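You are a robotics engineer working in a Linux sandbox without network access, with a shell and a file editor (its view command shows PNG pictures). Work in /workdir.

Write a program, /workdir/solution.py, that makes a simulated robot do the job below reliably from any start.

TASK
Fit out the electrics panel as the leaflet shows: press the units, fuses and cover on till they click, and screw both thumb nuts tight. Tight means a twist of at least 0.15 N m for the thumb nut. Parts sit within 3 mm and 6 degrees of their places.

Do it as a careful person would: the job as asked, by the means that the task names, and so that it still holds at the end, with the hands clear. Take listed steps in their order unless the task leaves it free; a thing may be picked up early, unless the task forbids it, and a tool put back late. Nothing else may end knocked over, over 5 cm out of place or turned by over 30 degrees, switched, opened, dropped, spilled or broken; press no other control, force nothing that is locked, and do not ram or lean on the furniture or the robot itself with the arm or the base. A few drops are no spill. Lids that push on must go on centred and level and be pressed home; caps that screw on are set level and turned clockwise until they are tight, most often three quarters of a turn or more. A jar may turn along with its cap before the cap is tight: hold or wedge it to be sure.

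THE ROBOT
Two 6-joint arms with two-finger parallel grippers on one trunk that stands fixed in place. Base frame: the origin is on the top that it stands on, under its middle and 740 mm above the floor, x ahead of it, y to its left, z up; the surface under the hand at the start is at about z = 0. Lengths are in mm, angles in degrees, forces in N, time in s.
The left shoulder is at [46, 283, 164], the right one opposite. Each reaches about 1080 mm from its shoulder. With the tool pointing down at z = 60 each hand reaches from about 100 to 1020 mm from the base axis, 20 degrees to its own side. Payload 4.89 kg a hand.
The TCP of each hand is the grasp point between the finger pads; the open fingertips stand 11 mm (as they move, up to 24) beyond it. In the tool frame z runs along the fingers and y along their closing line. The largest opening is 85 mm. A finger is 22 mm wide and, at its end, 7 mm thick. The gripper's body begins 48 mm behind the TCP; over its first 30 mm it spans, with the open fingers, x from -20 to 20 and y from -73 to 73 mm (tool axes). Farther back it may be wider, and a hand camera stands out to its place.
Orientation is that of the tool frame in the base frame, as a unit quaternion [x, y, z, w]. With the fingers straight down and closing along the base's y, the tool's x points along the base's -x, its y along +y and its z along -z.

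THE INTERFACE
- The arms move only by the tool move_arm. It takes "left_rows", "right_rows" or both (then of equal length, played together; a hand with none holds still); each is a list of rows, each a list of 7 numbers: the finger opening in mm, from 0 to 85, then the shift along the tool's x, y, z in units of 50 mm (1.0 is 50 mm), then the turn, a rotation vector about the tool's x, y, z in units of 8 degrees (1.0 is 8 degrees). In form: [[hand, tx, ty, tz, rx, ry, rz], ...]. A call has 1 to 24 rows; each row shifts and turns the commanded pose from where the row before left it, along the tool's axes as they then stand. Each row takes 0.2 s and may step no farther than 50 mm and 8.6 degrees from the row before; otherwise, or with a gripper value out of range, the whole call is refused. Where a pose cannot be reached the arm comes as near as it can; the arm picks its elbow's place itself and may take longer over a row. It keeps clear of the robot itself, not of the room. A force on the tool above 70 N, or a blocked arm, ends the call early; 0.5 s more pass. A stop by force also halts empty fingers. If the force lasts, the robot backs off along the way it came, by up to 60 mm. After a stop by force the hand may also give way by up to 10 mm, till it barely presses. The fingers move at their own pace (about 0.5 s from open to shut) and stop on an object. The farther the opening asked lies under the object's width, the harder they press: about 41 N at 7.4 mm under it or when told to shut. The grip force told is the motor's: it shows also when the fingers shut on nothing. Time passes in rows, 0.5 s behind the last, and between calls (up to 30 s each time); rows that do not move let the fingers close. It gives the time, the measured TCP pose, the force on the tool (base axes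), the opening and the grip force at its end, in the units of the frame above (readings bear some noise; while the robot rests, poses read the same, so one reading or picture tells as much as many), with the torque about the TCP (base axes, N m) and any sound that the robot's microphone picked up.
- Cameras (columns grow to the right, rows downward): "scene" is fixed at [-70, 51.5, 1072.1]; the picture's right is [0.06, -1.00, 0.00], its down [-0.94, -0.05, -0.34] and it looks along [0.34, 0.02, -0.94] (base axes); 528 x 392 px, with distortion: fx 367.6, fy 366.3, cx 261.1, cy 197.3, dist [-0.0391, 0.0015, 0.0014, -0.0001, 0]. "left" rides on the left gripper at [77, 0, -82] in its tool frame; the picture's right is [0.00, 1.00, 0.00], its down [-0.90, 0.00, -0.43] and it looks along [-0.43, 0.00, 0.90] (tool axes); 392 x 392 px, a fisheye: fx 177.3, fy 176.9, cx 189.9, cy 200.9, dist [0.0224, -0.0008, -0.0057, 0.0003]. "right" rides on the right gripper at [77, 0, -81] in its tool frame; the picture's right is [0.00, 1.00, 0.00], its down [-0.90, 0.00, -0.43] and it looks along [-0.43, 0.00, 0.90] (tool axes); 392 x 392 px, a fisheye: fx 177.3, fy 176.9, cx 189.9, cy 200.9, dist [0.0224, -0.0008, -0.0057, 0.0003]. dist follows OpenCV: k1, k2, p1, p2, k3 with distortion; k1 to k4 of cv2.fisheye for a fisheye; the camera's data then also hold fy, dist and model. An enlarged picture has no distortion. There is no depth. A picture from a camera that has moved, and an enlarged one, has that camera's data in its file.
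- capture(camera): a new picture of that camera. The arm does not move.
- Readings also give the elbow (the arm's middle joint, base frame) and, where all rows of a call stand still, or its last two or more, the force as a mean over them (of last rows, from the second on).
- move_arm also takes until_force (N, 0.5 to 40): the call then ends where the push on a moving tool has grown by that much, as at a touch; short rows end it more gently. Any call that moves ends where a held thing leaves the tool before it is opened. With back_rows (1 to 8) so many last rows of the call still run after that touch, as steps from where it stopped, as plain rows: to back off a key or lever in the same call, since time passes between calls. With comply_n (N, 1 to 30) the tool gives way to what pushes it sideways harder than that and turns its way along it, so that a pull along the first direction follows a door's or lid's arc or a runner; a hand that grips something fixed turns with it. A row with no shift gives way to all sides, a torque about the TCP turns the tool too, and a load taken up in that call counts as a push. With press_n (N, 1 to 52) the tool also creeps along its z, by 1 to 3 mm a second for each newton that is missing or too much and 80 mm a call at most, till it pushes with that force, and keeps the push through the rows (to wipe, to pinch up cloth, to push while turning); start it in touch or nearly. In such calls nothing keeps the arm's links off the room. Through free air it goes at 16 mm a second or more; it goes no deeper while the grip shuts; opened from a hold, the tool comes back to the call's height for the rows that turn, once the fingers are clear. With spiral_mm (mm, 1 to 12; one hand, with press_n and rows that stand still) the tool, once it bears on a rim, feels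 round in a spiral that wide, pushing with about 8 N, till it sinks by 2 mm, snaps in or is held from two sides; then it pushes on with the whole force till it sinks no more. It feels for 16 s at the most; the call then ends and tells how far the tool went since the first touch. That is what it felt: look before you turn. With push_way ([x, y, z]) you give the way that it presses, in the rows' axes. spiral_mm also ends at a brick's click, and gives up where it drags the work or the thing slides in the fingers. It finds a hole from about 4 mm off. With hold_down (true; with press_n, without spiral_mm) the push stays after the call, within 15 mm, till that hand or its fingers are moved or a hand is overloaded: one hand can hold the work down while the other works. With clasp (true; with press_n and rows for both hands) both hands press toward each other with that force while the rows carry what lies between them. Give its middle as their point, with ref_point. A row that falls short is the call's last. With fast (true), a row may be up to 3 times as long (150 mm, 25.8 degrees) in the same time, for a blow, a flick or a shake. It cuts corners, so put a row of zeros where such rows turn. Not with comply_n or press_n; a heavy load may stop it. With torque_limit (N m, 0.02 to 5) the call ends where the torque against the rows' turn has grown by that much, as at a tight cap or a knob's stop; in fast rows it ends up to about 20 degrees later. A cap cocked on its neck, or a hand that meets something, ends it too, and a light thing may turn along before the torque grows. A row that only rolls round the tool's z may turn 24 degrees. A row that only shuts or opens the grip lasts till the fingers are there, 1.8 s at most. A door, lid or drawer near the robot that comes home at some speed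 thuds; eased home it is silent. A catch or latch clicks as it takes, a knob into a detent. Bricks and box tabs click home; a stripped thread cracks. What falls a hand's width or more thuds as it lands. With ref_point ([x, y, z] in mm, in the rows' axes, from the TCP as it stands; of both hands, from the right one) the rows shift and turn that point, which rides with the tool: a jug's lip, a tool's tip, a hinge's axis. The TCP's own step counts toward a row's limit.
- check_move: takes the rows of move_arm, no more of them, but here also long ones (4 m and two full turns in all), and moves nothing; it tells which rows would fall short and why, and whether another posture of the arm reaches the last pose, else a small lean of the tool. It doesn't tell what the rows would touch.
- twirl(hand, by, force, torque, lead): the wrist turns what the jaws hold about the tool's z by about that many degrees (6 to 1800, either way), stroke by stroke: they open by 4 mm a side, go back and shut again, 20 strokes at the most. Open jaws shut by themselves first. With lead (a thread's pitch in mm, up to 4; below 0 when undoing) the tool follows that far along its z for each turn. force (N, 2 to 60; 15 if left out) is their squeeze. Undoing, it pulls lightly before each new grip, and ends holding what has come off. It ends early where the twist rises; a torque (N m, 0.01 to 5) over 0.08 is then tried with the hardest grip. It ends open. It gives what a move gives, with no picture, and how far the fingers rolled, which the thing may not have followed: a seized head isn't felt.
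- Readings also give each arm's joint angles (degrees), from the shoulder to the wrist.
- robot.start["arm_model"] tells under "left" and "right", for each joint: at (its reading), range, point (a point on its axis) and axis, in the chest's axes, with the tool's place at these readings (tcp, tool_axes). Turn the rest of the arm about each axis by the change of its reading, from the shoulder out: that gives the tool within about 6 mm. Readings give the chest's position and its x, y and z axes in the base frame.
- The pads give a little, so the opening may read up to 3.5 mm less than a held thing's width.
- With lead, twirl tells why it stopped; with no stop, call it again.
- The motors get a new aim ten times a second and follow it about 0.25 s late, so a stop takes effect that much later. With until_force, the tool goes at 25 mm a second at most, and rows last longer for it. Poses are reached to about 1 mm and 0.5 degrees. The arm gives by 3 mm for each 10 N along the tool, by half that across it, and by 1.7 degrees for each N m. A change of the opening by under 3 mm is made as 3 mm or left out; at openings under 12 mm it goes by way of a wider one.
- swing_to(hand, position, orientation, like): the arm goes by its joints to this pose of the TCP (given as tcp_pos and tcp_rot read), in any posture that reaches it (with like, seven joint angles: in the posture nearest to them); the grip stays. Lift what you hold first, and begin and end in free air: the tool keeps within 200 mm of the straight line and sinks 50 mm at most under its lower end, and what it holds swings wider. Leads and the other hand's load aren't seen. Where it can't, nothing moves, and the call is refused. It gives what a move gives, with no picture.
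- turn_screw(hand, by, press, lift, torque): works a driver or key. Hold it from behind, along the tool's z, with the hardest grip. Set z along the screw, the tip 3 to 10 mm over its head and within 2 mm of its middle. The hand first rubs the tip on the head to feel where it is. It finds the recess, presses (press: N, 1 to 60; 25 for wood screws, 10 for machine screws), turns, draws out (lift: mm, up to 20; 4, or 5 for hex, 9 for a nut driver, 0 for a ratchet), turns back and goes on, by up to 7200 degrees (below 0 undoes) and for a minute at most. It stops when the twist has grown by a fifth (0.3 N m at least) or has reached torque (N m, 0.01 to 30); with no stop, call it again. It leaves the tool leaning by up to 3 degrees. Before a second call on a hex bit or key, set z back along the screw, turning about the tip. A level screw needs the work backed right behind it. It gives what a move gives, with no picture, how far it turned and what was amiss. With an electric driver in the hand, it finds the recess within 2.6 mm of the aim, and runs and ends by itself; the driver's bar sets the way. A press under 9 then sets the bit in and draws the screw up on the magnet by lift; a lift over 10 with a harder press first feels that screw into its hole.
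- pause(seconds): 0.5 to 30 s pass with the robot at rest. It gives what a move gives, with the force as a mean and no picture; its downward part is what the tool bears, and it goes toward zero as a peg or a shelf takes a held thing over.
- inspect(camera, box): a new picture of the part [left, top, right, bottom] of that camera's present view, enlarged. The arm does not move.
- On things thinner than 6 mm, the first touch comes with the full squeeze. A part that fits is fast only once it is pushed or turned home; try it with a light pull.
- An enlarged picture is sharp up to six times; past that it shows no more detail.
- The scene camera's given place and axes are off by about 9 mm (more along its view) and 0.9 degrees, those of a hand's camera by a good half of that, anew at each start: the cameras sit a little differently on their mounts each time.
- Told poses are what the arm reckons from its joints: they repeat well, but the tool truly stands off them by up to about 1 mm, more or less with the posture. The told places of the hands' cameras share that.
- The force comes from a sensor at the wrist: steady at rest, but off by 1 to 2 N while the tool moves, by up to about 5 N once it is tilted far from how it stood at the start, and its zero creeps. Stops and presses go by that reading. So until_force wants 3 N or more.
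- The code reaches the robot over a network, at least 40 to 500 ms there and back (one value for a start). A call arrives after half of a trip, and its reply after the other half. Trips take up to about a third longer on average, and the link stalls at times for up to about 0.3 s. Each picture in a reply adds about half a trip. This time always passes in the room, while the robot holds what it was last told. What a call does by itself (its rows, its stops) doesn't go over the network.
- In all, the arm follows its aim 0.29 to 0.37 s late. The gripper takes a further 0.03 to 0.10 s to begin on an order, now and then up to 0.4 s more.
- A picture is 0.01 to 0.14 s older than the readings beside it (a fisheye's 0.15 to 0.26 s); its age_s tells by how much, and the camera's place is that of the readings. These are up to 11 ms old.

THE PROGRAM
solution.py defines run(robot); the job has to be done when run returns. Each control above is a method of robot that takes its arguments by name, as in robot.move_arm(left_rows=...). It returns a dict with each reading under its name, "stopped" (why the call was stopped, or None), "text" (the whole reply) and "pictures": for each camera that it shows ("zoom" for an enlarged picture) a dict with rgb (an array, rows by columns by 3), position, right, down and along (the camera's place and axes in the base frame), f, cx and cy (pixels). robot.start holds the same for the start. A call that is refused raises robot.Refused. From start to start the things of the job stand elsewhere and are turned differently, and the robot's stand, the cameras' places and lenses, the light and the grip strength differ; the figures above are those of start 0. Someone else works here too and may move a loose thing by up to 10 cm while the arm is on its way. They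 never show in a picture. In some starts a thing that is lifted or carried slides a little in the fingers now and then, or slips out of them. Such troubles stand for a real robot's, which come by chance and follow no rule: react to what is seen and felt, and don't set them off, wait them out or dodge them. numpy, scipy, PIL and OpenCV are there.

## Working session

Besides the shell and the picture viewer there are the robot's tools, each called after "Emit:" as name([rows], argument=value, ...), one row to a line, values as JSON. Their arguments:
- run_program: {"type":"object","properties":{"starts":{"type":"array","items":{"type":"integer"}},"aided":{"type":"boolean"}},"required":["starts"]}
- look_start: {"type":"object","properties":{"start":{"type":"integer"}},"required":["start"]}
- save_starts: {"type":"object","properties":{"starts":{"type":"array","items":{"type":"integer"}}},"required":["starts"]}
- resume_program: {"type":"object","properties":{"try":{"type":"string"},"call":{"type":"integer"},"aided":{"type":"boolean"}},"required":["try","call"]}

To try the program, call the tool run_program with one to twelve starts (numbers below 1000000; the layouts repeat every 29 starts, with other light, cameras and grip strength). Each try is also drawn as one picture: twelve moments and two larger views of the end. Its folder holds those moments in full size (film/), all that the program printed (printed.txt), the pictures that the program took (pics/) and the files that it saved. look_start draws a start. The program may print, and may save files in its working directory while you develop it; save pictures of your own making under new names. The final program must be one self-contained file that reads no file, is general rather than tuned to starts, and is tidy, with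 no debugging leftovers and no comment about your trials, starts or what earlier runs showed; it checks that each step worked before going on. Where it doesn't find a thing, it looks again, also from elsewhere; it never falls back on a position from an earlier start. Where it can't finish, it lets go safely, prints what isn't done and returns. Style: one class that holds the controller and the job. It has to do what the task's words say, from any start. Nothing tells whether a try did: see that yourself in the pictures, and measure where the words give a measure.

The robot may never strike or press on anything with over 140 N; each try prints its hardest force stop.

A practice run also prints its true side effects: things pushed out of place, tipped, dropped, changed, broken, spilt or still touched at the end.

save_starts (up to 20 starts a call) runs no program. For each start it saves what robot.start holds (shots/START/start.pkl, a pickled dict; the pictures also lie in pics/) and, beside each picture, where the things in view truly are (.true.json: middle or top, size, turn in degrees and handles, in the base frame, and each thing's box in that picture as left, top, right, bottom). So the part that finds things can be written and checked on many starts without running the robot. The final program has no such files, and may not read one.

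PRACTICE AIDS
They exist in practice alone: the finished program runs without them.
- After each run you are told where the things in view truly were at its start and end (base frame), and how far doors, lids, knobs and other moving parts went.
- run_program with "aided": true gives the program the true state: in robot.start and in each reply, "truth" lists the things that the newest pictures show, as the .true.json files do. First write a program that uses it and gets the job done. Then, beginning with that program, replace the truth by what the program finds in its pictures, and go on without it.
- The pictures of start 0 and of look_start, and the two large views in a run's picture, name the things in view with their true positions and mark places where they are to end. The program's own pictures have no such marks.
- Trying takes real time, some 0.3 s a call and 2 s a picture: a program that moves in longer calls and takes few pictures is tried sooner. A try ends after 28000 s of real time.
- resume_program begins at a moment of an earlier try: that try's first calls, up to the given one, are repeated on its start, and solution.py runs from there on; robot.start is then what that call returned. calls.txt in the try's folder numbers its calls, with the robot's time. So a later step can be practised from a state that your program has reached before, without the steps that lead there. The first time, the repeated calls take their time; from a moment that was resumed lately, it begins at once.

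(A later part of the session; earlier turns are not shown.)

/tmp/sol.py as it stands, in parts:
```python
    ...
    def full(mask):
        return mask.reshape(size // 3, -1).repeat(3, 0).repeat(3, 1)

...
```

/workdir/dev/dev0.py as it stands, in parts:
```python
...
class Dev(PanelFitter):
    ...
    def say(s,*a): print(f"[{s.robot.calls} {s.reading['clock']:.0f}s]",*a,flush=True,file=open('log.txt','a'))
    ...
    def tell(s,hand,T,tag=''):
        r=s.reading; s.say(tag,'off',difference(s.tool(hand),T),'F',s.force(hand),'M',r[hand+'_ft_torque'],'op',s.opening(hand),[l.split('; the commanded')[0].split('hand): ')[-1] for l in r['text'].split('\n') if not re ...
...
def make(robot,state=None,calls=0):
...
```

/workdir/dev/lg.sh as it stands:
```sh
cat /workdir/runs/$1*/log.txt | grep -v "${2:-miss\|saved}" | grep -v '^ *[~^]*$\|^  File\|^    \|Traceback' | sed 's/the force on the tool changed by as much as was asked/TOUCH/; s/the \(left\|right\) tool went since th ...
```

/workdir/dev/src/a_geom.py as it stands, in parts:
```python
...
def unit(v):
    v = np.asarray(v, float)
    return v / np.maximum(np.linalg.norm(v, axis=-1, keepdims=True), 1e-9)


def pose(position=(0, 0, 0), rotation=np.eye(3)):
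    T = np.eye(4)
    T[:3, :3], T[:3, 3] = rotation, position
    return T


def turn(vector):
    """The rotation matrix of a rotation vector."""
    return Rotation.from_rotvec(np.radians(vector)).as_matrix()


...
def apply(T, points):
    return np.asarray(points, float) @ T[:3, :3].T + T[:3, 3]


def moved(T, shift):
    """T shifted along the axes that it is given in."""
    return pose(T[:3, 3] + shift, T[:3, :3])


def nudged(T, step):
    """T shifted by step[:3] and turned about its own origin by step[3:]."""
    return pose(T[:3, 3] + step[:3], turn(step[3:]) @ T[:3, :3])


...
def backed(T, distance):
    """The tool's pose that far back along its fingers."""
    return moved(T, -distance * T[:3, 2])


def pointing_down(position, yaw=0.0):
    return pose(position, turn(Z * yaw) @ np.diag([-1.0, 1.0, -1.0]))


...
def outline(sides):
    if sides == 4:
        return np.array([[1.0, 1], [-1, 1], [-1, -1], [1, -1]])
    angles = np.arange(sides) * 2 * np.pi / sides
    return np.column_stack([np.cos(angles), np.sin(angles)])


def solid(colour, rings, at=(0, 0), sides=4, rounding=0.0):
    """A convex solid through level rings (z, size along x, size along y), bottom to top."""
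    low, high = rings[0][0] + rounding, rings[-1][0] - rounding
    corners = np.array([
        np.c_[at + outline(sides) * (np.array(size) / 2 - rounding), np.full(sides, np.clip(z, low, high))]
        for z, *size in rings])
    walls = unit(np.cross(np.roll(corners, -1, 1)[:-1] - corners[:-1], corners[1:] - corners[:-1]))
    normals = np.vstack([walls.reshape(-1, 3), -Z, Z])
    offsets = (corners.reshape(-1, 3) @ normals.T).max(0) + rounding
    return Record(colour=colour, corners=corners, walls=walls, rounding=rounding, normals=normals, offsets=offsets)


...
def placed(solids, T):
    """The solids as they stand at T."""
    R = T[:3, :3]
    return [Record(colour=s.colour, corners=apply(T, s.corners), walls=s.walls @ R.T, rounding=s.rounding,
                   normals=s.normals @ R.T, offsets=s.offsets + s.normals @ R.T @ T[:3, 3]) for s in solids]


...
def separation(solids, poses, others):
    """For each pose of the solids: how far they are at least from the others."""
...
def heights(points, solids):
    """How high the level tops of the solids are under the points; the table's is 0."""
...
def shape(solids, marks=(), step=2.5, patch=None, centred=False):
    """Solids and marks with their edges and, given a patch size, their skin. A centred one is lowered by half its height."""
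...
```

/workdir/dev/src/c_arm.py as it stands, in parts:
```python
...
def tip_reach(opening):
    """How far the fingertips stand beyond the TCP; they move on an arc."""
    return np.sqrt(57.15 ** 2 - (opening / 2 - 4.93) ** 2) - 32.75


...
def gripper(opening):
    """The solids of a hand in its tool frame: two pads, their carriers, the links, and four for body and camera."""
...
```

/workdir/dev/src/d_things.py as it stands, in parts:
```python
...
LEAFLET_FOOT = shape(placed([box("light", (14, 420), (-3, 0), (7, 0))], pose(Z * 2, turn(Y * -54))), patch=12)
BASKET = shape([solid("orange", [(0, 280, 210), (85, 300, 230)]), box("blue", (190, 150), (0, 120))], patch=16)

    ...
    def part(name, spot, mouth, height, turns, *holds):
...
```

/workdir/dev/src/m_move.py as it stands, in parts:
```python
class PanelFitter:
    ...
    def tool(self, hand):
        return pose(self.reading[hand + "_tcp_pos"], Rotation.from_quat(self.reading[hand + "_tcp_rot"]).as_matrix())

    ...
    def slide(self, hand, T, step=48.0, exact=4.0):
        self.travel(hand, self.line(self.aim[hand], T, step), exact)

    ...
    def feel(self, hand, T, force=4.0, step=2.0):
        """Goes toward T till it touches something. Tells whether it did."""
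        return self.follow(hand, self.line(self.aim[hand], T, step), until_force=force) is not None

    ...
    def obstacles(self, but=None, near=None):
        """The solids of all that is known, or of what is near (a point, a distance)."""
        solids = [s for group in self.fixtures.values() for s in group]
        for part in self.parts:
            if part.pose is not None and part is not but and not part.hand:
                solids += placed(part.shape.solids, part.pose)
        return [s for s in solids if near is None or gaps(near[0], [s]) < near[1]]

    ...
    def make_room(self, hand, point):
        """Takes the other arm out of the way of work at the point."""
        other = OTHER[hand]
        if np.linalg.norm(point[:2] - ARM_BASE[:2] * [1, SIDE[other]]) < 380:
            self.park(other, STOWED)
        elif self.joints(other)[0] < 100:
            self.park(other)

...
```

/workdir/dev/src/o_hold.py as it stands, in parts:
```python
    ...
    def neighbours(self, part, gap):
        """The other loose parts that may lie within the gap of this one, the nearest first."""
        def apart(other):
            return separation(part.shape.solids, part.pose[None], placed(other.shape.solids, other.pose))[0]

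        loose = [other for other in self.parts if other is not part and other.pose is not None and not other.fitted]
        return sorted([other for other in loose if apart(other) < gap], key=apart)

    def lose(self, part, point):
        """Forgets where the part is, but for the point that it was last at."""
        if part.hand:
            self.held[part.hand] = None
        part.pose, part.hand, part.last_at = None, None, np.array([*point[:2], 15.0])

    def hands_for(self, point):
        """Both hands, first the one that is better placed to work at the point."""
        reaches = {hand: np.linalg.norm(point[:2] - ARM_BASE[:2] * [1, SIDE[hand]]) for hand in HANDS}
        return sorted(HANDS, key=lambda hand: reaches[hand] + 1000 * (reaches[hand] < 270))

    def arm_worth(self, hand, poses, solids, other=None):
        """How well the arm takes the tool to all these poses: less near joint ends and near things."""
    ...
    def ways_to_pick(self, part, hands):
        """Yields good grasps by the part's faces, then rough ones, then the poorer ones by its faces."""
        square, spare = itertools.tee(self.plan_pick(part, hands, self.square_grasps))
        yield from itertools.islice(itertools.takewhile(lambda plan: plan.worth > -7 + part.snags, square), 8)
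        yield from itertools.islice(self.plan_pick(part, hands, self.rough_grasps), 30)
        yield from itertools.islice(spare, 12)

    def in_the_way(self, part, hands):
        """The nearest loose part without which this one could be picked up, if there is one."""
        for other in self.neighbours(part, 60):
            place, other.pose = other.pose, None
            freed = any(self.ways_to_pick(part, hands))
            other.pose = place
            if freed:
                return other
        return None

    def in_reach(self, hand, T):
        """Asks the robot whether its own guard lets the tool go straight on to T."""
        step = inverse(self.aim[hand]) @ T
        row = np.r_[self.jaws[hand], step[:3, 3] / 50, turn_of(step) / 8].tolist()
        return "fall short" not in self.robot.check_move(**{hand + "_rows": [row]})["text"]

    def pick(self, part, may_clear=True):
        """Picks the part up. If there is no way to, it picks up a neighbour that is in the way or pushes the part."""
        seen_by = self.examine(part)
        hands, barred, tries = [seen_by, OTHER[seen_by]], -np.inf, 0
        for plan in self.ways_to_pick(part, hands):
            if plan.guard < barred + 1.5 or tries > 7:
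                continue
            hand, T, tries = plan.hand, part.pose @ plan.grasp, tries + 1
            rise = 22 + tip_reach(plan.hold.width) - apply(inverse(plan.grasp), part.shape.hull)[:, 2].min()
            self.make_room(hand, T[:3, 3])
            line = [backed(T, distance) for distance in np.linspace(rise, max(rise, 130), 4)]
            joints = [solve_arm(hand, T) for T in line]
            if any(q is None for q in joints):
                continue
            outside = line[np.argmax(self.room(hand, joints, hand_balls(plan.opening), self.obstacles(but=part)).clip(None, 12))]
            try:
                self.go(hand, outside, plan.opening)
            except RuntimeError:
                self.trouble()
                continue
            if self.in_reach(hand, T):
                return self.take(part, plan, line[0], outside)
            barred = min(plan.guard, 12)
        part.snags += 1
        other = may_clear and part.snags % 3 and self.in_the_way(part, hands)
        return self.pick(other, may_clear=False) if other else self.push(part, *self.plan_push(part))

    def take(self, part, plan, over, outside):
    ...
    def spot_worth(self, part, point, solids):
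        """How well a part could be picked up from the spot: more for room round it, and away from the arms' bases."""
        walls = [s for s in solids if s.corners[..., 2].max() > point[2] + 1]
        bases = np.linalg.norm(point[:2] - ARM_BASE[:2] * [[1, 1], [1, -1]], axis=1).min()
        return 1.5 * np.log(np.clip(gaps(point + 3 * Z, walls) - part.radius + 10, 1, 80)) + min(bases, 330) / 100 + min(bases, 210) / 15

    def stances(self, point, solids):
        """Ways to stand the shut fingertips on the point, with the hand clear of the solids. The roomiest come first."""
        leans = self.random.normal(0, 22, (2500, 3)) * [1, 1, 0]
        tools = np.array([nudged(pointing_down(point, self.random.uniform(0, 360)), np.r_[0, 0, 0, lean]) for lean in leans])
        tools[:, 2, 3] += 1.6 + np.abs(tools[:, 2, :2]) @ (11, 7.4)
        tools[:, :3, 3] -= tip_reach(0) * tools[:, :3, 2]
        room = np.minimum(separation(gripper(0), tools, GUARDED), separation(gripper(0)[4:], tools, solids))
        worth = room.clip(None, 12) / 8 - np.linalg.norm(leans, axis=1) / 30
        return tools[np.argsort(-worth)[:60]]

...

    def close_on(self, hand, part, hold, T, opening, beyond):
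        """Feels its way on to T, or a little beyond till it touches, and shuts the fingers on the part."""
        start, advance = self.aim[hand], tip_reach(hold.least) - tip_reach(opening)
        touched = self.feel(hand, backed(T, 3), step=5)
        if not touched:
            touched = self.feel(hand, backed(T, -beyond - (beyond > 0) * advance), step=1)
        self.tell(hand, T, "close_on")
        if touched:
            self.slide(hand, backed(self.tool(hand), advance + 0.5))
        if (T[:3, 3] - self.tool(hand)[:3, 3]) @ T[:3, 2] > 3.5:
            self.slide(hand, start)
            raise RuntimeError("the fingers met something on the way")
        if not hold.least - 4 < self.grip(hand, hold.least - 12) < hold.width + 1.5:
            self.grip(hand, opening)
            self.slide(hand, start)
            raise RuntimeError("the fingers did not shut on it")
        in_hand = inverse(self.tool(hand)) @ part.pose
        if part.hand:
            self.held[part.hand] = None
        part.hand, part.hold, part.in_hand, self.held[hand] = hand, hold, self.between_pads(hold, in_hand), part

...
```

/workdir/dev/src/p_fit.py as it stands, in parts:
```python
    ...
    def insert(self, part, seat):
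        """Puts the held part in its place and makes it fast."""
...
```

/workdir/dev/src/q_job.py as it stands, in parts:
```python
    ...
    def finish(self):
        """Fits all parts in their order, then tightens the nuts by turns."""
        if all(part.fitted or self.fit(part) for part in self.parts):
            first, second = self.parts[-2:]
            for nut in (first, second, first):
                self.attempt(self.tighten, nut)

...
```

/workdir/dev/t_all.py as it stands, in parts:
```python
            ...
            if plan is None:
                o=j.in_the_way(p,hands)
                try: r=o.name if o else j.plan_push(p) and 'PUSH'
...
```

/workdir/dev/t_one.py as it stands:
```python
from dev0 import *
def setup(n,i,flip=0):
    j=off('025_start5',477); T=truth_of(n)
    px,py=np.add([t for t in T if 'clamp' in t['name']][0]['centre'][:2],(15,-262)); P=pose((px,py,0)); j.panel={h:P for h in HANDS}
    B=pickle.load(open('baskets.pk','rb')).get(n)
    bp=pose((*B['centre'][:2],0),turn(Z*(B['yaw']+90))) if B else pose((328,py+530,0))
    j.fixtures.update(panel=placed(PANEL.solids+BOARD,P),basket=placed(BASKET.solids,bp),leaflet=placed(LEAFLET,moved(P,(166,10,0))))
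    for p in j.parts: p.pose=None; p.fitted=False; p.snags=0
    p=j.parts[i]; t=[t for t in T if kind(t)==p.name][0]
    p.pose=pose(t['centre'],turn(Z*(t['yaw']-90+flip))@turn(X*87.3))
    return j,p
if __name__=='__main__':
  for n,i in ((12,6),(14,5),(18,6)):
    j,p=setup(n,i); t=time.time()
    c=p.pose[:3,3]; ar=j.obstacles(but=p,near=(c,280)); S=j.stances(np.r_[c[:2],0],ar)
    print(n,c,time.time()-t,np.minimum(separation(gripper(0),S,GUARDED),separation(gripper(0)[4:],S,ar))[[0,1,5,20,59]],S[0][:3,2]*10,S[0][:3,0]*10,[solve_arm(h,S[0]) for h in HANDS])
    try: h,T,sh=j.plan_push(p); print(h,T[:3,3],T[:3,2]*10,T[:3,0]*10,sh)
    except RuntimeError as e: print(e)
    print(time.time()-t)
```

View /tmp/a.png

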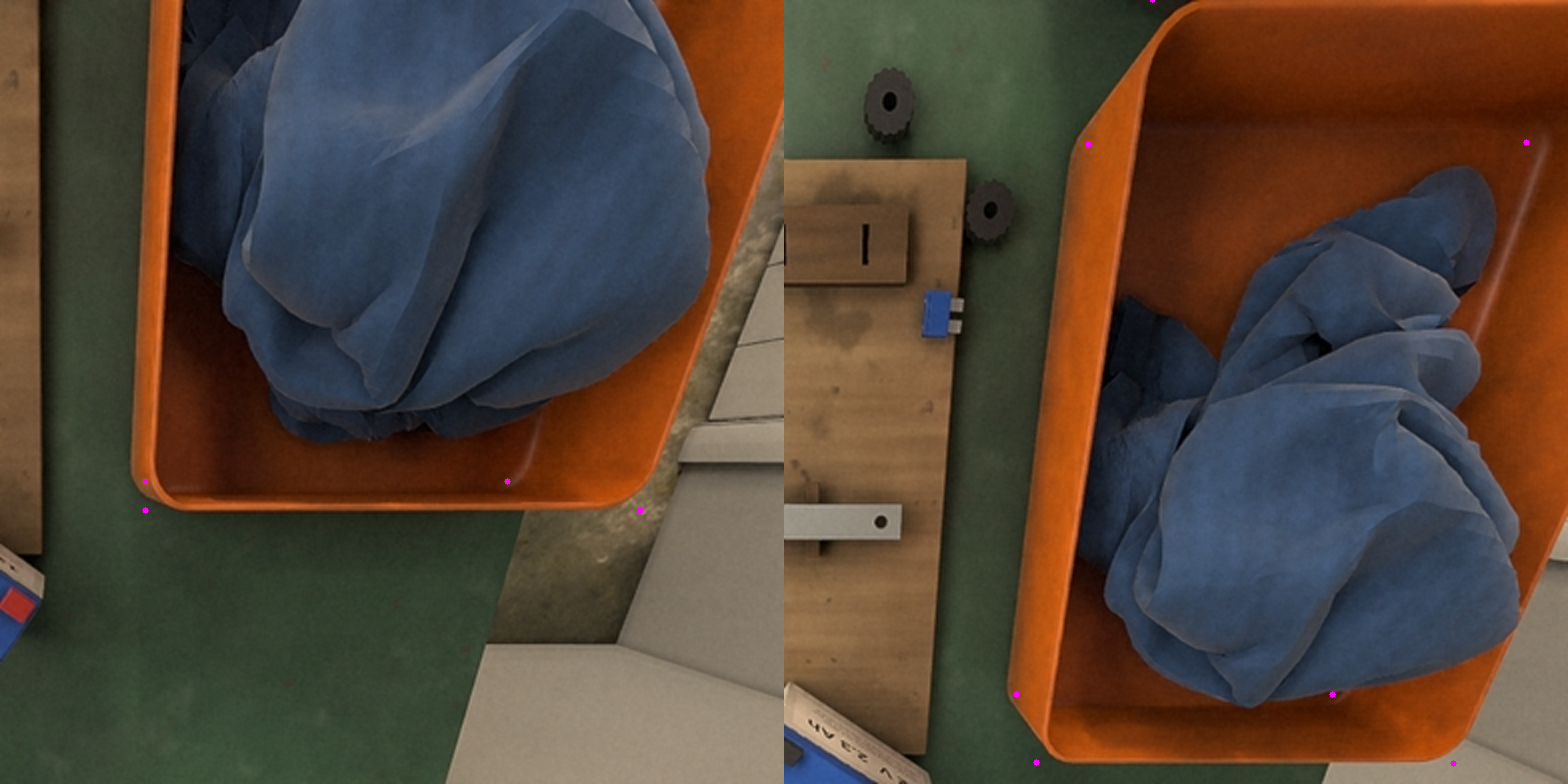

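```bash
cd /workdir/dev; python - <<'EOF'
s=open('src/o_hold.py').read()
a=s.index('    def stances(self, point, solids):'); b=s.index('    def close_on(self')
new='''    def stances(self, point, way, solids):
        """Ways to stand the shut fingertips by the point, to push along the way. The roomy and upright ones come first."""
        leans, yaws = self.random.normal(0, 24, (900, 3)) * [1, 1, 0], self.random.uniform(0, 360, 900)
        asides = self.random.uniform(-8, 8, 900)
        tools = np.array([nudged(pointing_down(point, yaw), np.r_[aside * np.cross(Z, way), lean])
                          for lean, yaw, aside in zip(leans, yaws, asides)])
        tools[:, 2, 3] += 1.6 + np.maximum(np.abs(tools[:, 2, :2]) @ (11, 7.4), np.abs(tools[:, 2, :2]) @ (8, 14.5) + 7 * tools[:, 2, 2])
        tools[:, :3, 3] -= tip_reach(0) * tools[:, :3, 2]
        room = np.minimum(separation(gripper(0), tools, GUARDED) - 2, separation(gripper(0)[4:], tools, solids))
        worth = room.clip(None, 12) / 8 - np.linalg.norm(leans, axis=1) / 30 - np.abs(asides) / 8 - np.abs(tools[:, :3, 0] @ way) / 2
        return [tools[i] for i in np.argsort(-worth) if room[i] > 0][:25]

    def plan_push(self, part):
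        """A hand, its pose with the shut fingers beside the part, and the shift that pushes the part toward more room."""
        centre, solids = part.pose[:3, 3], self.obstacles(but=part)
        around, hull = self.obstacles(but=part, near=(centre, 280)), apply(part.pose, part.shape.hull)
        floors, body, shut = self.floors(around)[0], placed(part.shape.solids, part.pose), gripper(0)
        options = []
        for bearing, length in self.random.uniform((0, 18), (360, 45), (120, 2)):
            way = turn(Z * bearing) @ X
            end = np.r_[(centre + length * way)[:2], heights(centre + length * way, floors)]
            slid = np.array([moved(part.pose, step * way + Z) for step in np.linspace(4, length, 4)])
            start = centre + way * (((hull - centre) @ way).min() - 13)
            start[2] = heights(np.linspace(start - 8 * way, end, 8), floors).max()
            if separation(part.shape.solids, slid, around).min() > -1 and start[2] < hull[:, 2].max() - 4:
                options.append((self.spot_worth(part, end, around) - length / 80, start, way, length))
        for _, start, way, length in sorted(options, key=lambda option: -option[0])[:50]:
            for T in self.stances(start, way, around):
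                tools = np.array([moved(T, step * way) for step in np.arange(-30, 90, 1.5)])
                apart = separation(shut[:4], tools, body)
                if apart[0] < 3 or apart.min() > -2.5:
                    continue
                tools = tools[np.argmax(apart < 3) - 1:np.argmax(apart < -1) + int(length / 1.5) + 1]
                coming = np.array([backed(moved(tools[0], 12 * Z), distance) for distance in (0, 10, 25, 50, 100)])
                swept = np.array([*tools[::4], tools[-1], *coming])
                if (separation(shut, swept, GUARDED).min() > 2 and separation(shut, coming, body).min() > 2
                        and separation(shut, swept, around).min() > 1.2):
                    for hand in self.hands_for(centre):
                        if self.arm_worth(hand, swept[[0, -6, -1]], solids) > -np.inf:
                            return hand, tools[0], (tools[-1] - tools[0])[:3, 3]
        raise RuntimeError("no way was found to grasp it")

    def push(self, part, hand, T, shift):
        self.say("push", hand, T[:3, 3], T[:3, 2] * 10, shift)
        self.make_room(hand, T[:3, 3])
        self.go(hand, backed(moved(T, 12 * Z), 100), 0)
        self.slide(hand, backed(moved(T, 12 * Z), 20), step=25, exact=1.9)
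        self.lose(part, part.pose[:3, 3] + shift / 2)
        if not (self.feel(hand, moved(T, 12 * Z), 4, 3) or self.feel(hand, moved(T, 3 * Z), 4, 2)):
            touched = self.feel(hand, moved(T, -5 * Z), 4, 1)
            self.slide(hand, moved(self.tool(hand), 1.2 * Z) if touched else T)
            self.feel(hand, moved(self.aim[hand], shift), 10, 3)
            self.slide(hand, moved(self.tool(hand), -4 * unit(shift)))
        self.tell(hand, moved(T, shift), "pushed")
        self.slide(hand, moved(self.aim[hand], 12 * Z))
        self.slide(hand, backed(self.aim[hand], 100), step=20)

'''
open('src/o_hold.py','w').write(s[:a]+new+s[b:])
s=open('src/a_geom.py').read()
s=s.replace('''def solid(colour, rings, at=(0, 0), sides=4, rounding=0.0):
    """A convex solid through level rings (z, size along x, size along y), bottom to top."""
    low, high = rings[0][0] + rounding, rings[-1][0] - rounding
    corners = np.array([
        np.c_[at + outline(sides) * (np.array(size) / 2 - rounding), np.full(sides, np.clip(z, low, high))]
        for z, *size in rings])
''','''def solid(colour, rings, at=(0, 0), sides=4, rounding=0.0, chamfer=0.0):
    """A convex solid through level rings (z, size along x, size along y), bottom to top."""
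    low, high = rings[0][0] + rounding, rings[-1][0] - rounding
    levels = [at + outline(sides) * (np.array(size) / 2 - rounding) for _, *size in rings]
    if chamfer:
        levels = [np.array([p[k] + chamfer * unit(p[(k + way) % sides] - p[k]) for k in range(sides) for way in (-1, 1)])
                  for p in levels]
    corners = np.array([np.insert(level, 2, np.clip(ring[0], low, high), axis=1) for level, ring in zip(levels, rings)])
''')
open('src/a_geom.py','w').write(s)
s=open('src/d_things.py').read()
s=s.replace('solid("orange", [(0, 280, 210), (85, 300, 230)])','solid("orange", [(0, 280, 210), (85, 300, 230)], chamfer=11)')
open('src/d_things.py','w').write(s)
s=open('t_one.py').read()
s=s[:s.index("    c=p.pose[:3,3]; ar")]+'''    print(n,next(j.ways_to_pick(p,HANDS),None) is not None,time.time()-t)
    try: h,T,sh=j.plan_push(p); print(h,T[:3,3],T[:3,2]*10,T[:3,0]*10,sh)
    except RuntimeError as e: print(e)
    print(time.time()-t)
'''
open('t_one.py','w').write(s)
EOF
python t_one.py
```

```text
12 False 1.8261466026306152
right [179.6 388.   27.1] [-2.5  6.7 -7. ] [ 9.3 -0.4 -3.7] [13.6 36.5  0. ]
8.39215636253357
14 True 2.082650661468506
right [149.4 334.5  27.8] [-3.   5.7 -7.7] [ 4.7 -6.1 -6.4] [19.4 16.6  0. ]
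9.796506881713867
18 True 1.518324851989746
right [152.6 335.5  28.2] [-2.3  5.3 -8.1] [ 2.  -7.9 -5.8] [25.1 21.4  0. ]
9.866398811340332
```

```bash
cd /workdir/dev; cat > t1.py <<'EOF'
from t_one import *
j,p=setup(12,6); P=p.pose.copy()
for dy in (60,40,20,0,-20,-40,-60):
    row=[]
    for dx in (0,15,30):
        p.pose=moved(P,(dx,dy,0)); pl=next(j.ways_to_pick(p,HANDS),None)
        row.append(f"{j.spot_worth(p,p.pose[:3,3]*[1,1,0],j.obstacles(but=p)):.1f} "+('--' if pl is None else f'{pl.hand[0]}{pl.worth:.1f} g{pl.guard:.0f}'))
    print(dy,row)
EOF
python t1.py
```

```text
60 ['15.7 --', '17.0 --', '17.8 --']
40 ['14.8 --', '16.3 --', '17.3 --']
20 ['14.2 --', '15.9 --', '17.0 r-2.7 g1']
0 ['14.0 --', '15.4 --', '16.6 r-1.6 g3']
-20 ['13.4 l-3.9 g1', '14.5 r-3.0 g6', '15.7 r-2.7 g1']
-40 ['12.8 r-2.6 g5', '10.4 --', '11.5 --']
-60 ['13.4 r-2.9 g13', '10.9 --', '12.0 --']
```

```bash
cd /workdir/dev; python - <<'EOF'
s=open('src/o_hold.py').read()
s=s.replace('''    def plan_push(self, part):
        """A hand, its pose with the shut fingers beside the part, and the shift that pushes the part toward more room."""
''','''    def pushes(self, part):
        """Yields a hand, its pose with the shut fingers beside the part, and a shift that pushes the part toward more room."""
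''')
s=s.replace('''        for bearing, length in self.random.uniform((0, 18), (360, 45), (120, 2)):
            way = turn(Z * bearing) @ X
''','''        for bearing, length in itertools.product(np.arange(self.random.uniform(0, 20), 360, 20), (22, 42)):
            way = turn(Z * bearing) @ X
''')
s=s.replace('''key=lambda option: -option[0])[:50]:
            for T in self.stances''','''key=lambda option: -option[0]):
            for T in self.stances''')
s=s.replace('''                if (separation(shut, swept, GUARDED).min() > 2 and separation(shut, coming, body).min() > 2
                        and separation(shut, swept, around).min() > 1.2):
                    for hand in self.hands_for(centre):
                        if self.arm_worth(hand, swept[[0, -6, -1]], solids) > -np.inf:
                            return hand, tools[0], (tools[-1] - tools[0])[:3, 3]
        raise RuntimeError("no way was found to grasp it")
''','''                if (separation(shut, swept, GUARDED).min() > 2 and separation(shut, coming, body).min() > 2
                        and separation(shut, swept, around).min() > 1.2):
                    hands = [hand for hand in self.hands_for(centre) if self.arm_worth(hand, swept[[0, -6, -1]], solids) > -np.inf]
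                    if hands:
                        yield Record(hand=hands[0], tool=tools[0], shift=(tools[-1] - tools[0])[:3, 3], way=way * length)
                        break

    def plan_push(self, part):
        """A push after which the part can be picked up; failing that, the one that gains the most room."""
        pushes, spare = itertools.tee(self.pushes(part))
        for push in itertools.islice(pushes, 14):
            if any(self.ways_to_pick(Record(**{**vars(part), "pose": moved(part.pose, push.way)}), HANDS)):
                return push
        for push in spare:
            return push
        raise RuntimeError("no way was found to grasp it")
''')
s=s.replace('''    def push(self, part, hand, T, shift):
''','''    def push(self, part, plan):
        hand, T, shift = plan.hand, plan.tool, plan.shift
''').replace("self.push(part, *self.plan_push(part))","self.push(part, self.plan_push(part))")
# look ahead by moving the part itself
s=s.replace('''            if any(self.ways_to_pick(Record(**{**vars(part), "pose": moved(part.pose, push.way)}), HANDS)):
                return push
''','''            if self.would_free(part, part, moved(part.pose, push.way)):
                return push
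''')
a=s.index('    def in_the_way(self'); b=s.index('    def in_reach(self')
s=s[:a]+'''    def would_free(self, part, other, T):
        """Whether the part could be picked up if the other one, or it itself, lay at T or (for None) were gone."""
        place, other.pose = other.pose, T
        freed = any(self.ways_to_pick(part, HANDS))
        other.pose = place
        return freed

'''+s[b:]
s=s.replace('''        other = may_clear and part.snags % 3 and self.in_the_way(part, hands)
        return self.pick(other, may_clear=False) if other else self.push(part, self.plan_push(part))
''','''        for other in self.neighbours(part, 60) if may_clear and part.snags % 3 else ():
            if self.would_free(part, other, None):
                return self.pick(other, may_clear=False)
        return self.push(part, self.plan_push(part))
''')
open('src/o_hold.py','w').write(s)
s=open('t_one.py').read()
s=s.replace("try: h,T,sh=j.plan_push(p); print(h,T[:3,3],T[:3,2]*10,T[:3,0]*10,sh)","try: q=j.plan_push(p); T=q.tool; print(q.hand,T[:3,3],T[:3,2]*10,T[:3,0]*10,q.shift,q.way)")
open('t_one.py','w').write(s)
s=open('t_all.py').read()
s=s.replace("o=j.in_the_way(p,hands)","o=next((o for o in j.neighbours(p,60) if j.would_free(p,o,None)),None)")
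open('t_all.py','w').write(s)
EOF
python t_one.py; grep -n "saved" ../runs/025_start11/log.txt | tail -5; grep -n "saved" ../runs/025_start8/log.txt | tail -12 | cut -c1-60;  sh lg.sh 025_start11 | tail -22
```

```text
12 False 2.0905346870422363
right [177.1 390.5  29.1] [-2.8  4.7 -8.4] [ 8.7 -2.5 -4.3] [ 5.9 30.9  0. ] [ 4.1 21.6  0. ]
10.92108416557312
14 True 2.311940908432007
right [148.6 335.5  28.4] [-2.9  4.5 -8.4] [ 3.4 -7.7 -5.3] [20.9 17.   0. ] [17.1 13.9  0. ]
15.10753345489502
18 True 2.2589664459228516
right [146.  337.6  29. ] [ 0.   5.8 -8.2] [ 5.6 -6.8 -4.8] [26.8 21.8  0. ] [17.1 13.9  0. ]
12.679882764816284
347:[900 1648s] saved 
358:[913 1672s] saved 
371:[928 1696s] saved 
372:[933 1707s] saved 
378:[953 1731s] saved 
55:[194 377s] saved 
63:[207 408s] saved 
70:[231 456s] saved 
80:[245 486s] saved 
84:[253 500s] saved 
87:[259 511s] saved 
90:[265 523s] saved 
93:[271 536s] saved 
96:[277 548s] saved 
99:[283 561s] saved 
102:[289 573s] saved 
105:[295 585s] saved 
[910 1668s] pressed off [1.2 -0.6 13.7 -0. 0.5 -0.3] F [-0.3 0.5 8.3] M [0.04, -0.01, 0.01] op 22.7 ['went: [1.3, -0.5, -0.4]', 'SANK']
[912 1670s] pulled off [1.2 -0.6 20.3 -0.2 0.5 -0.3] F [0.4 -0.2 -0.3] M [0.04, 0.05, 0.0] op 22.7 []
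[913 1672s] TROUBLE RuntimeError('it did not go in') | advance insert 
[917 1678s] held thumb nut left b0.69 [0.2 -0. -0.2] [0. 1.3 0. ] err [-0.3 1.8 0.7] tilt 1.1/2 v115
[918 1678s] panel b0.48 [-0.3 0.5 -0.3] [-0. -0. 0.] v116
[924 1685s] felt off [-0.1 -0.1 14.5 0.1 -0.1 0.1] F [0.4 -0.5 1.5] M [0.05, 0.02, 0.03] op 22.7 ['TOUCH']
[925 1691s] STOP stopped in row 2 (left hand): SANK; the commanded pose is now the measured one None ['fit', 'advance', 'insert', 'press']
[925 1691s] pressed off [1.5 -0.7 14.1 -0.2 0.7 -0.7] F [0.5 -0.7 8. ] M [0.04, 0.06, 0.0] op 22.7 ['went: [1.6, -0.7, -0.3]', 'SANK']
[927 1694s] pulled off [1.3 -0.5 20.6 -0.1 0.8 -0.7] F [0.5 -0.2 -0.1] M [0.05, 0.04, 0.0] op 22.7 []
[928 1696s] TROUBLE RuntimeError('it did not go in') | advance insert 
[940 1714s] exam thumb nut left q1.06 [461. 236. 20.] err [-0.6 0.2 0.6] tilt 0.1/0 v117
[943 1721s] plan left True -1.05 23 [0. 0. 20.] [-0. -0. -1.]
[945 1722s] pre thumb nut left b0.71 [1.3 0.2 -0. ] [0. -0. -0.1] err [0.3 1.3 0.6] tilt 0.1/0 v118
[948 1726s] close_on off [-0.2 -0.2 -0.2 -0.1 0.1 -0.1] F [0.1 0.1 0.5] M [0.0, 0.0, 0.03] op 37.3 []
[953 1731s] held thumb nut left b0.71 [-1.2 0.1 -0.5] [0. -0.2 -0. ] err [0.5 1.5 1.6] tilt 0.4/0 v119
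[957 1739s] held thumb nut left b0.66 [-0.1 -0. 0.1] [0. -0.1 -0. ] err [-1.1 0.8 0.9] tilt 0.4/1 v120
[958 1739s] panel b0.58 [-0.1 -0.5 0.2] [-0. -0. 0.] v121
[964 1746s] felt off [0.2 0.6 14.7 -0.3 -0.2 -0.3] F [0. -0.3 0.6] M [0.06, 0.0, 0.0] op 22.7 ['TOUCH']
[965 1752s] STOP stopped in row 2 (left hand): SANK; the commanded pose is now the measured one None ['fit', 'advance', 'insert', 'press']
[965 1752s] pressed off [-0.1 -0.8 13.9 0.4 -0. -0.5] F [-1.7 -0.7 7.9] M [0.0, -0.02, 0.0] op 22.7 ['went: [-0.4, -1.2, -0.1]', 'SANK']
[967 1755s] pulled off [0. -0.7 20.2 0.4 -0. -0.5] F [-0.2 -0.5 0.2] M [0.09, -0.03, -0.01] op 22.7 []
[968 1757s] TROUBLE RuntimeError('it did not go in') | advance insert 
```

```bash
cd /workdir/dev; grep -n -- "-----" ../runs/025_start11/log.txt | cut -c1-60 | tr '\n' ';'; echo; sh lg.sh 025_start11 | grep -A32 -m1 -- "----- thumb"; grep -- "-----" ../runs/025_start8/log.txt | tr '\n' ';';  grep -- "-----" ../runs/025_start13/log.txt | tr '\n' ';'
```

```text
7:[65 76s] ----- ignition unit;31:[121 190s] ----- regulator;53:[173 281s] ----- flasher;74:[228 382s] ----- relay;97:[283 479s] ----- red fuse;117:[336 562s] ----- blue fuse;139:[394 660s] ----- yellow fuse;174:[478 793s] ----- green fuse;196:[530 866s] ----- cover;211:[564 926s] ----- battery;229:[608 998s] ----- clamp bar;245:[642 1047s] ----- thumb nut;281:[766 1430s] ----- thumb nut;
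[642 1047s] ----- thumb nut
[654 1075s] exam thumb nut right q0.97 [208. 338. 8.] err [0.1 0.9 0.9] tilt 0.7/0 v86
[654 1075s] push right [175.2 335.3 28. ] [0. 0.2 -1. ] [42. 1.1 0. ]
[663 1104s] pushed off [0.3 -0. -0.9 -0.2 -0.1 0.2] F [-1.3 0.1 -0.3] M [0.0, -0.18, -0.03] op 0.0 []
[664 1106s] spot thumb nut NONE
[704 1162s] exam thumb nut right q0.97 [242. 339. 8.] err [0.2 0.4 1.1] tilt 0.2/0 v87
[707 1168s] plan right False -6.26 23 [-3.6 0.2 20. ] [-0. 0.2 -1. ]
[709 1170s] pre thumb nut right b0.63 [0.4 -0.7 -0. ] [-0. -0. 0.1] err [0.9 0.1 1. ] tilt 0.2/0 v88
[712 1175s] close_on off [-0.8 1.1 -2.4 -0.2 0.3 -0. ] F [-1.6 1.2 -0.4] M [-0.15, -0.23, -0.03] op 37.3 []
[717 1180s] held thumb nut right b0.66 [-0.7 -0. -0.8] [-0.1 -0. 0. ] err [0.1 0.3 1. ] tilt 0.6/2 v89
[732 1216s] exam thumb nut left q0.99 [461. 285. 20.] err [0.2 1. 0.5] tilt 0.5/0 v90
[735 1224s] plan left True -1.06 23 [0. 0. 20.] [-0. -0. -1.]
[737 1225s] pre thumb nut left b0.67 [0.7 -0.6 -0. ] [-0. -0. 0.1] err [-0.1 0.1 0.6] tilt 0.5/0 v91
[740 1229s] close_on off [-0.1 -0.4 -0.5 -0.2 -0.1 0.3] F [0.7 -0.6 0.3] M [0.07, 0.08, 0.02] op 37.3 []
[745 1233s] held thumb nut left b0.66 [0.3 0.1 -0.4] [-0. -0.8 0. ] err [-0.3 -0. 1.1] tilt 0.6/0 v92
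[749 1238s] held thumb nut left b0.70 [0.1 -0. -0.1] [-0. -0.1 0. ] err [-0.5 0.2 1. ] tilt 0.4/0 v93
[750 1238s] panel b0.61 [-0.1 -0.6 0. ] [-0. -0. -0.] v94
[758 1247s] felt off [0.1 0.6 14.2 -0.3 -0.2 0.3] F [0.8 -0.3 0.6] M [-0.03, 0.15, 0.02] op 22.7 ['TOUCH']
[759 1253s] STOP stopped in row 2 (left hand): SANK; the commanded pose is now the measured one None ['fit', 'advance', 'insert', 'press']
[759 1253s] pressed off [-0.8 0.2 6.6 -0.1 -0.6 0.4] F [-1. -1. 6.7] M [0.0, 0.05, 0.04] op 22.7 ['went: [-0.1, -0.1, -0.1]', 'SANK']
[760 1314s] twirl off [-0.6 -0.1 2.8 2. -0. 160.3] F [0.3 -0.4 0. ] M [0.07, 0.03, 0.01] op 34.8 ['fingers rolled: 1100.0', 'strokes: 7']
[761 1373s] twirl off [-0.3 -0.1 -0.5 1.8 0.1 160.6] F [0.9 -0.1 -0.2] M [0.01, 0.09, 0.02] op 34.3 ['fingers rolled: 900.0', 'strokes: 6']
[762 1426s] twirl off [-0.3 -0. -2.2 -0.1 -0.7 -60.5] F [1.2 0.7 -0.6] M [-0.01, 0.07, 0.01] op 34.3 ['fingers rolled: 383.0', 'strokes: 6', 'stopped: the twist at the wrist rose to the torq
[766 1430s] sits thumb nut left b0.69 [1.2 0.5 -0. ] [0. -0.1 0.1] err [-0.6 1. 1. ] tilt 0.1/0 v95
[766 1430s] ----- thumb nut
[776 1450s] exam thumb nut right q0.98 [169. 287. 8.] err [-0.4 0.5 0.6] tilt 0.5/0 v96
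[779 1455s] plan right True -1.02 23 [0. 0. 20.] [-0. -0. -1.]
[781 1456s] pre thumb nut right b0.60 [-0.1 -0. -0. ] [-0. -0. 0.1] err [-0.3 0.5 0.6] tilt 0.5/0 v97
[784 1460s] close_on off [-0.1 -0.3 0.1 -0. 0.1 -0.1] F [0. 1.1 -0.4] M [-0.15, -0.03, -0.01] op 37.3 []
[789 1465s] held thumb nut right b0.64 [0.3 0.1 -0.7] [0. -0.7 0. ] err [-0.9 0.9 0.4] tilt 0.5/1 v98
[793 1471s] held thumb nut right b0.67 [0.2 0. -0.3] [0.1 0. -0. ] err [-0.9 0.4 0.7] tilt 0.4/1 v99
[794 1471s] panel b0.41 [-0. -0.1 0.2] [0. -0. 0.1] v100
[799 1477s] felt off [0.7 0.2 14.6 -0.3 0.3 -0.2] F [-0.8 1.6 0.6] M [-0.18, -0.11, 0.01] op 22.7 ['TOUCH']
[65 99s] ----- ignition unit;[101 194s] ----- regulator;[153 304s] ----- flasher;[207 408s] ----- relay;[245 486s] ----- red fuse;[64 89s] ----- ignition unit;[117 208s] ----- regulator;[180 332s] ----- flasher;[234 429s] ----- relay;[286 526s] ----- red fuse;[339 623s] ----- blue fuse;
```

```bash
cd /workdir; cat > res.sh <<'EOF'
# usage: sh res.sh RUN CALL [code]
cat > /workdir/solution.py <<EOT
import sys; sys.path.insert(0,'/workdir/dev')
from dev0 import *
def run(robot):
    j=make(robot,'/workdir/runs/$1/state$2.pk',$2)
    try: ${3:-j.finish()}
    except SystemExit as e: print(e)
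EOT
EOF
sh res.sh 025_start11 642; cat solution.py
```

```text
import sys; sys.path.insert(0,'/workdir/dev')
from dev0 import *
def run(robot):
    j=make(robot,'/workdir/runs/025_start11/state642.pk',642)
    try: j.finish()
    except SystemExit as e: print(e)
```

Emit:
resume_program(try="025_start11", call=642, aided=true)

```text
start 11: the program ran to its end; ended at 1590 s after 145 calls; force stops 0; side effects: none; picture: runs/027_start11/film.png
truly, at the start (base frame, mm): bike battery middle [496.0, 267.0, 58.0], turned -125.0 degrees; battery clamp bar middle [348.0, 217.0, 26.0], turned -90.0 degrees; thumb nut middle [169.0, 287.0, 7.0], turned 127.0 degrees; thumb nut middle [208.0, 337.0, 7.0], turned -117.0 degrees; red blade fuse middle [219.0, -20.0, 15.0], turned 128.0 degrees; blue blade fuse middle [250.0, 317.0, 15.0], turned 88.0 degrees; yellow blade fuse middle [247.0, 42.0, 15.0], turned -165.0 degrees; green blade fuse middle [226.0, 97.0, 15.0], turned 157.0 degrees; fuse cover middle [233.0, -310.0, 25.0], turned -90.0 degrees; ignition unit middle [466.0, -219.0, 24.0], turned 68.0 degrees; finned regulator middle [385.0, -346.0, 25.0], turned -49.0 degrees; starter relay middle [334.0, -222.0, 26.0], turned 132.0 degrees; flasher can middle [483.0, -477.0, 15.0], turned 127.0 degrees; electrics leaflet middle [618.0, -45.0, 133.0], turned -90.0 degrees; electrics panel middle [363.0, -45.0, 76.0], turned -90.0 degrees; electrics board middle [343.0, -45.0, 11.0], turned -90.0 degrees
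truly, at the end (base frame, mm): bike battery middle [414.0, 10.0, 77.0], turned -90.0 degrees; battery clamp bar middle [413.0, 10.0, 121.0], turned 90.0 degrees; thumb nut middle [413.0, -61.0, 132.0], turned -63.0 degrees; thumb nut middle [413.0, 81.0, 132.0], turned 143.0 degrees; red blade fuse middle [315.0, 63.0, 49.0], turned -90.0 degrees; blue blade fuse middle [315.0, 39.0, 49.0], turned 90.0 degrees; yellow blade fuse middle [315.0, 15.0, 49.0], turned -90.0 degrees; green blade fuse middle [315.0, -9.0, 49.0], turned 90.0 degrees; fuse cover middle [315.0, 27.0, 51.0], turned -90.0 degrees; ignition unit middle [421.0, -130.0, 61.0], turned -90.0 degrees; finned regulator middle [367.0, -130.0, 57.0], turned 90.0 degrees; starter relay middle [311.0, -85.0, 54.0], turned 90.0 degrees; flasher can middle [311.0, -150.0, 57.0], turned 90.0 degrees; electrics panel middle [363.0, -45.0, 76.0], turned -90.0 degrees; electrics board middle [343.0, -45.0, 11.0], turned -90.0 degrees; electrics leaflet middle [618.0, -45.0, 133.0], turned -90.0 degrees
```

```bash
cd /workdir/dev; cat ../runs/027_start11/printed.txt; sh lg.sh 027 "miss\|saved\|held\|panel" 230
```

```text
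[642 1047s] ----- thumb nut
[654 1075s] exam thumb nut right q0.97 [208. 338. 8.] err [0.1 1.1 0.8] tilt 0.7/0 v1
[659 1093s] plan right False -6.29 23 23 [1.1 2.3 25.7] [-0.6 2. -9.8] 26
[661 1094s] pre thumb nut right b0.61 [-0.2 -0.3 -0. ] [-0. -0. -0.] err [-0.2 0.8 0.8] tilt 0.7/0 v2
[664 1098s] close_on off [1.1 -0. 0.3 0.4 -0. 0. ] F [-0.8 0.4 0. ] M [-0.05, -0.14, -0.02] op 36.7 []
[678 1124s] taker thumb nut left b0.71 [-0.6 -1. -0.2] [0. 0. 0.] err [0.5 0.9 0.2] tilt 51.2/51 v5
[681 1129s] close_on off [-0. 0.1 0.2 0.1 -0. 0. ] F [0.5 -1.3 -1.9] M [-0.07, 0.13, -0.11] op 35.1 []
[694 1149s] taker thumb nut right b0.65 [-0.3 -0.3 -0.9] [0. -0. -0.] err [0.9 -0.1 0.7] tilt 51.7/51 v8
[697 1153s] close_on off [0.3 -1. -0.1 -0.1 -0. 0. ] F [-4.7 2.8 0. ] M [-0.24, -0.43, -0.3] op 36.7 []
[714 1174s] felt off [-0.3 0.3 15.1 0.1 -0.3 -0.1] F [-1.1 0.1 0.1] M [-0.02, -0.12, 0.01] op 22.7 ['TOUCH']
[716 1241s] twirl off [-0.5 -0.7 -0.8 -0.1 -2.9 -170.2] F [0.4 1. -0.6] M [-0.12, 0.04, -0.01] op 34.8 ['fingers rolled: 1070.0', 'strokes: 7']
[717 1278s] twirl off [0.2 0.5 -1.9 0.4 1.5 50.2] F [-0.1 0.9 -0.1] M [-0.09, -0.1, 0.01] op 34.8 ['fingers rolled: 490.0', 'strokes: 4']
[721 1280s] sits thumb nut right b0.69 [1.2 -0.8 -1.4] [0. -0.1 0.2] err [-0.1 1.2 0.4] tilt 0.1/0 v12
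[721 1280s] ----- thumb nut
[730 1296s] exam thumb nut right q0.99 [168. 288. 8.] err [-0.5 0.8 0.8] tilt 0.5/0 v13
[734 1310s] plan right True -1.02 23 23 [0. 0. 20.] [-0. 0.1 -10. ] 17
[736 1311s] pre thumb nut right b0.57 [1.2 -0.4 0. ] [-0. -0. 0.1] err [0.6 1.3 0.8] tilt 0.5/0 v14
[739 1315s] close_on off [1. 0. -0.8 -0.3 -0.3 -0.1] F [-0.2 1. -0.4] M [-0.13, -0.04, 0.0] op 37.3 []
[754 1339s] felt off [-0.7 0.5 7.3 -0.4 -0.3 -0.2] F [-0.1 -0.1 1.4] M [0.03, 0.01, -0.02] op 22.7 ['TOUCH']
[756 1404s] twirl off [2.2 0.4 -0.8 -1.9 -0.4 -130.6] F [-0.1 1. -0.2] M [-0.13, -0.02, 0.0] op 34.8 ['fingers rolled: 1030.0', 'strokes: 7']
[757 1442s] twirl off [0.1 0. -2.4 0.4 -0.5 10. ] F [0.2 0.9 -0.4] M [-0.11, 0.06, -0.01] op 34.3 ['fingers rolled: 530.0', 'strokes: 4']
[761 1445s] sits thumb nut right b0.59 [0.3 -0.2 -0.3] [0. -0. 0.1] err [0.4 0.8 -0.7] tilt 0.0/0 v18
[766 1459s] at nut off [1.3 -0.2 0.7 -0. 0. -0.5] F [-0.6 0.6 -0.5] M [-0.09, -0.11, 0.0] op 36.5 []
[767 1506s] twirl off [-0.2 -0.3 -1.1 -1.1 -0.9 -81.3] F [-0.7 0.9 -0.4] M [-0.09, -0.15, -0.01] op 34.8 ['fingers rolled: 667.0', 'strokes: 6', 'stopped: the twist at the wrist rose to the torque asked for']
[767 1506s] tightened off [-0.2 -0.3 -0.6 -1.1 -0.9 -81.3] F [-0.7 0.9 -0.4] M [-0.09, -0.15, -0.01] op 34.8 ['fingers rolled: 667.0', 'strokes: 6', 'stopped: the twist at the wrist rose to the torque asked for']
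[771 1510s] sits thumb nut right b0.64 [0.9 -0.4 1.5] [-0. -0. -0.] err [0.3 0.5 -0.6] tilt 0.0/0 v19
[774 1515s] at nut off [-0.1 0.1 0.7 0.1 -0. -0.2] F [0. 2. 0.2] M [-0.26, -0.01, 0.0] op 37.5 []
[775 1562s] twirl off [2.3 0. -1.6 -0. 0.7 -47.3] F [-0.3 1.5 -0.6] M [-0.19, -0.06, 0.01] op 34.8 ['fingers rolled: 569.0', 'strokes: 6', 'stopped: the twist at the wrist rose to the torque asked for']
[775 1562s] tightened off [2.3 0. -1.1 -0. 0.7 -47.3] F [-0.3 1.5 -0.6] M [-0.19, -0.06, 0.01] op 34.8 ['fingers rolled: 569.0', 'strokes: 6', 'stopped: the twist at the wrist rose to the torque asked for']
[779 1565s] sits thumb nut right b0.35 [0.4 -1.7 0.2] [-0. -0. -0.] err [-0.9 -0.7 0.8] tilt 0.0/0 v20
[782 1574s] at nut off [0.6 0.2 -0.5 -0.1 -0. -0.3] F [-0.5 1.3 0.4] M [-0.17, -0.1, -0.02] op 37.5 []
[783 1586s] twirl off [0. 0.3 -0. -0.1 -0. -5.7] F [0. 0.9 -0.2] M [-0.12, -0.03, -0.01] op 34.8 ['fingers rolled: 0.0', 'strokes: 2', 'stopped: the twist at the wrist rose to the torque asked for']
[783 1586s] tightened off [0. 0.3 0.5 -0.1 -0. -5.7] F [0. 0.9 -0.2] M [-0.12, -0.03, -0.01] op 34.8 ['fingers rolled: 0.0', 'strokes: 2', 'stopped: the twist at the wrist rose to the torque asked for']
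[787 1590s] sits thumb nut right b0.60 [0.5 0.6 0.9] [0. -0. -0.] err [0.4 0.5 0.1] tilt 0.0/0 v21
```

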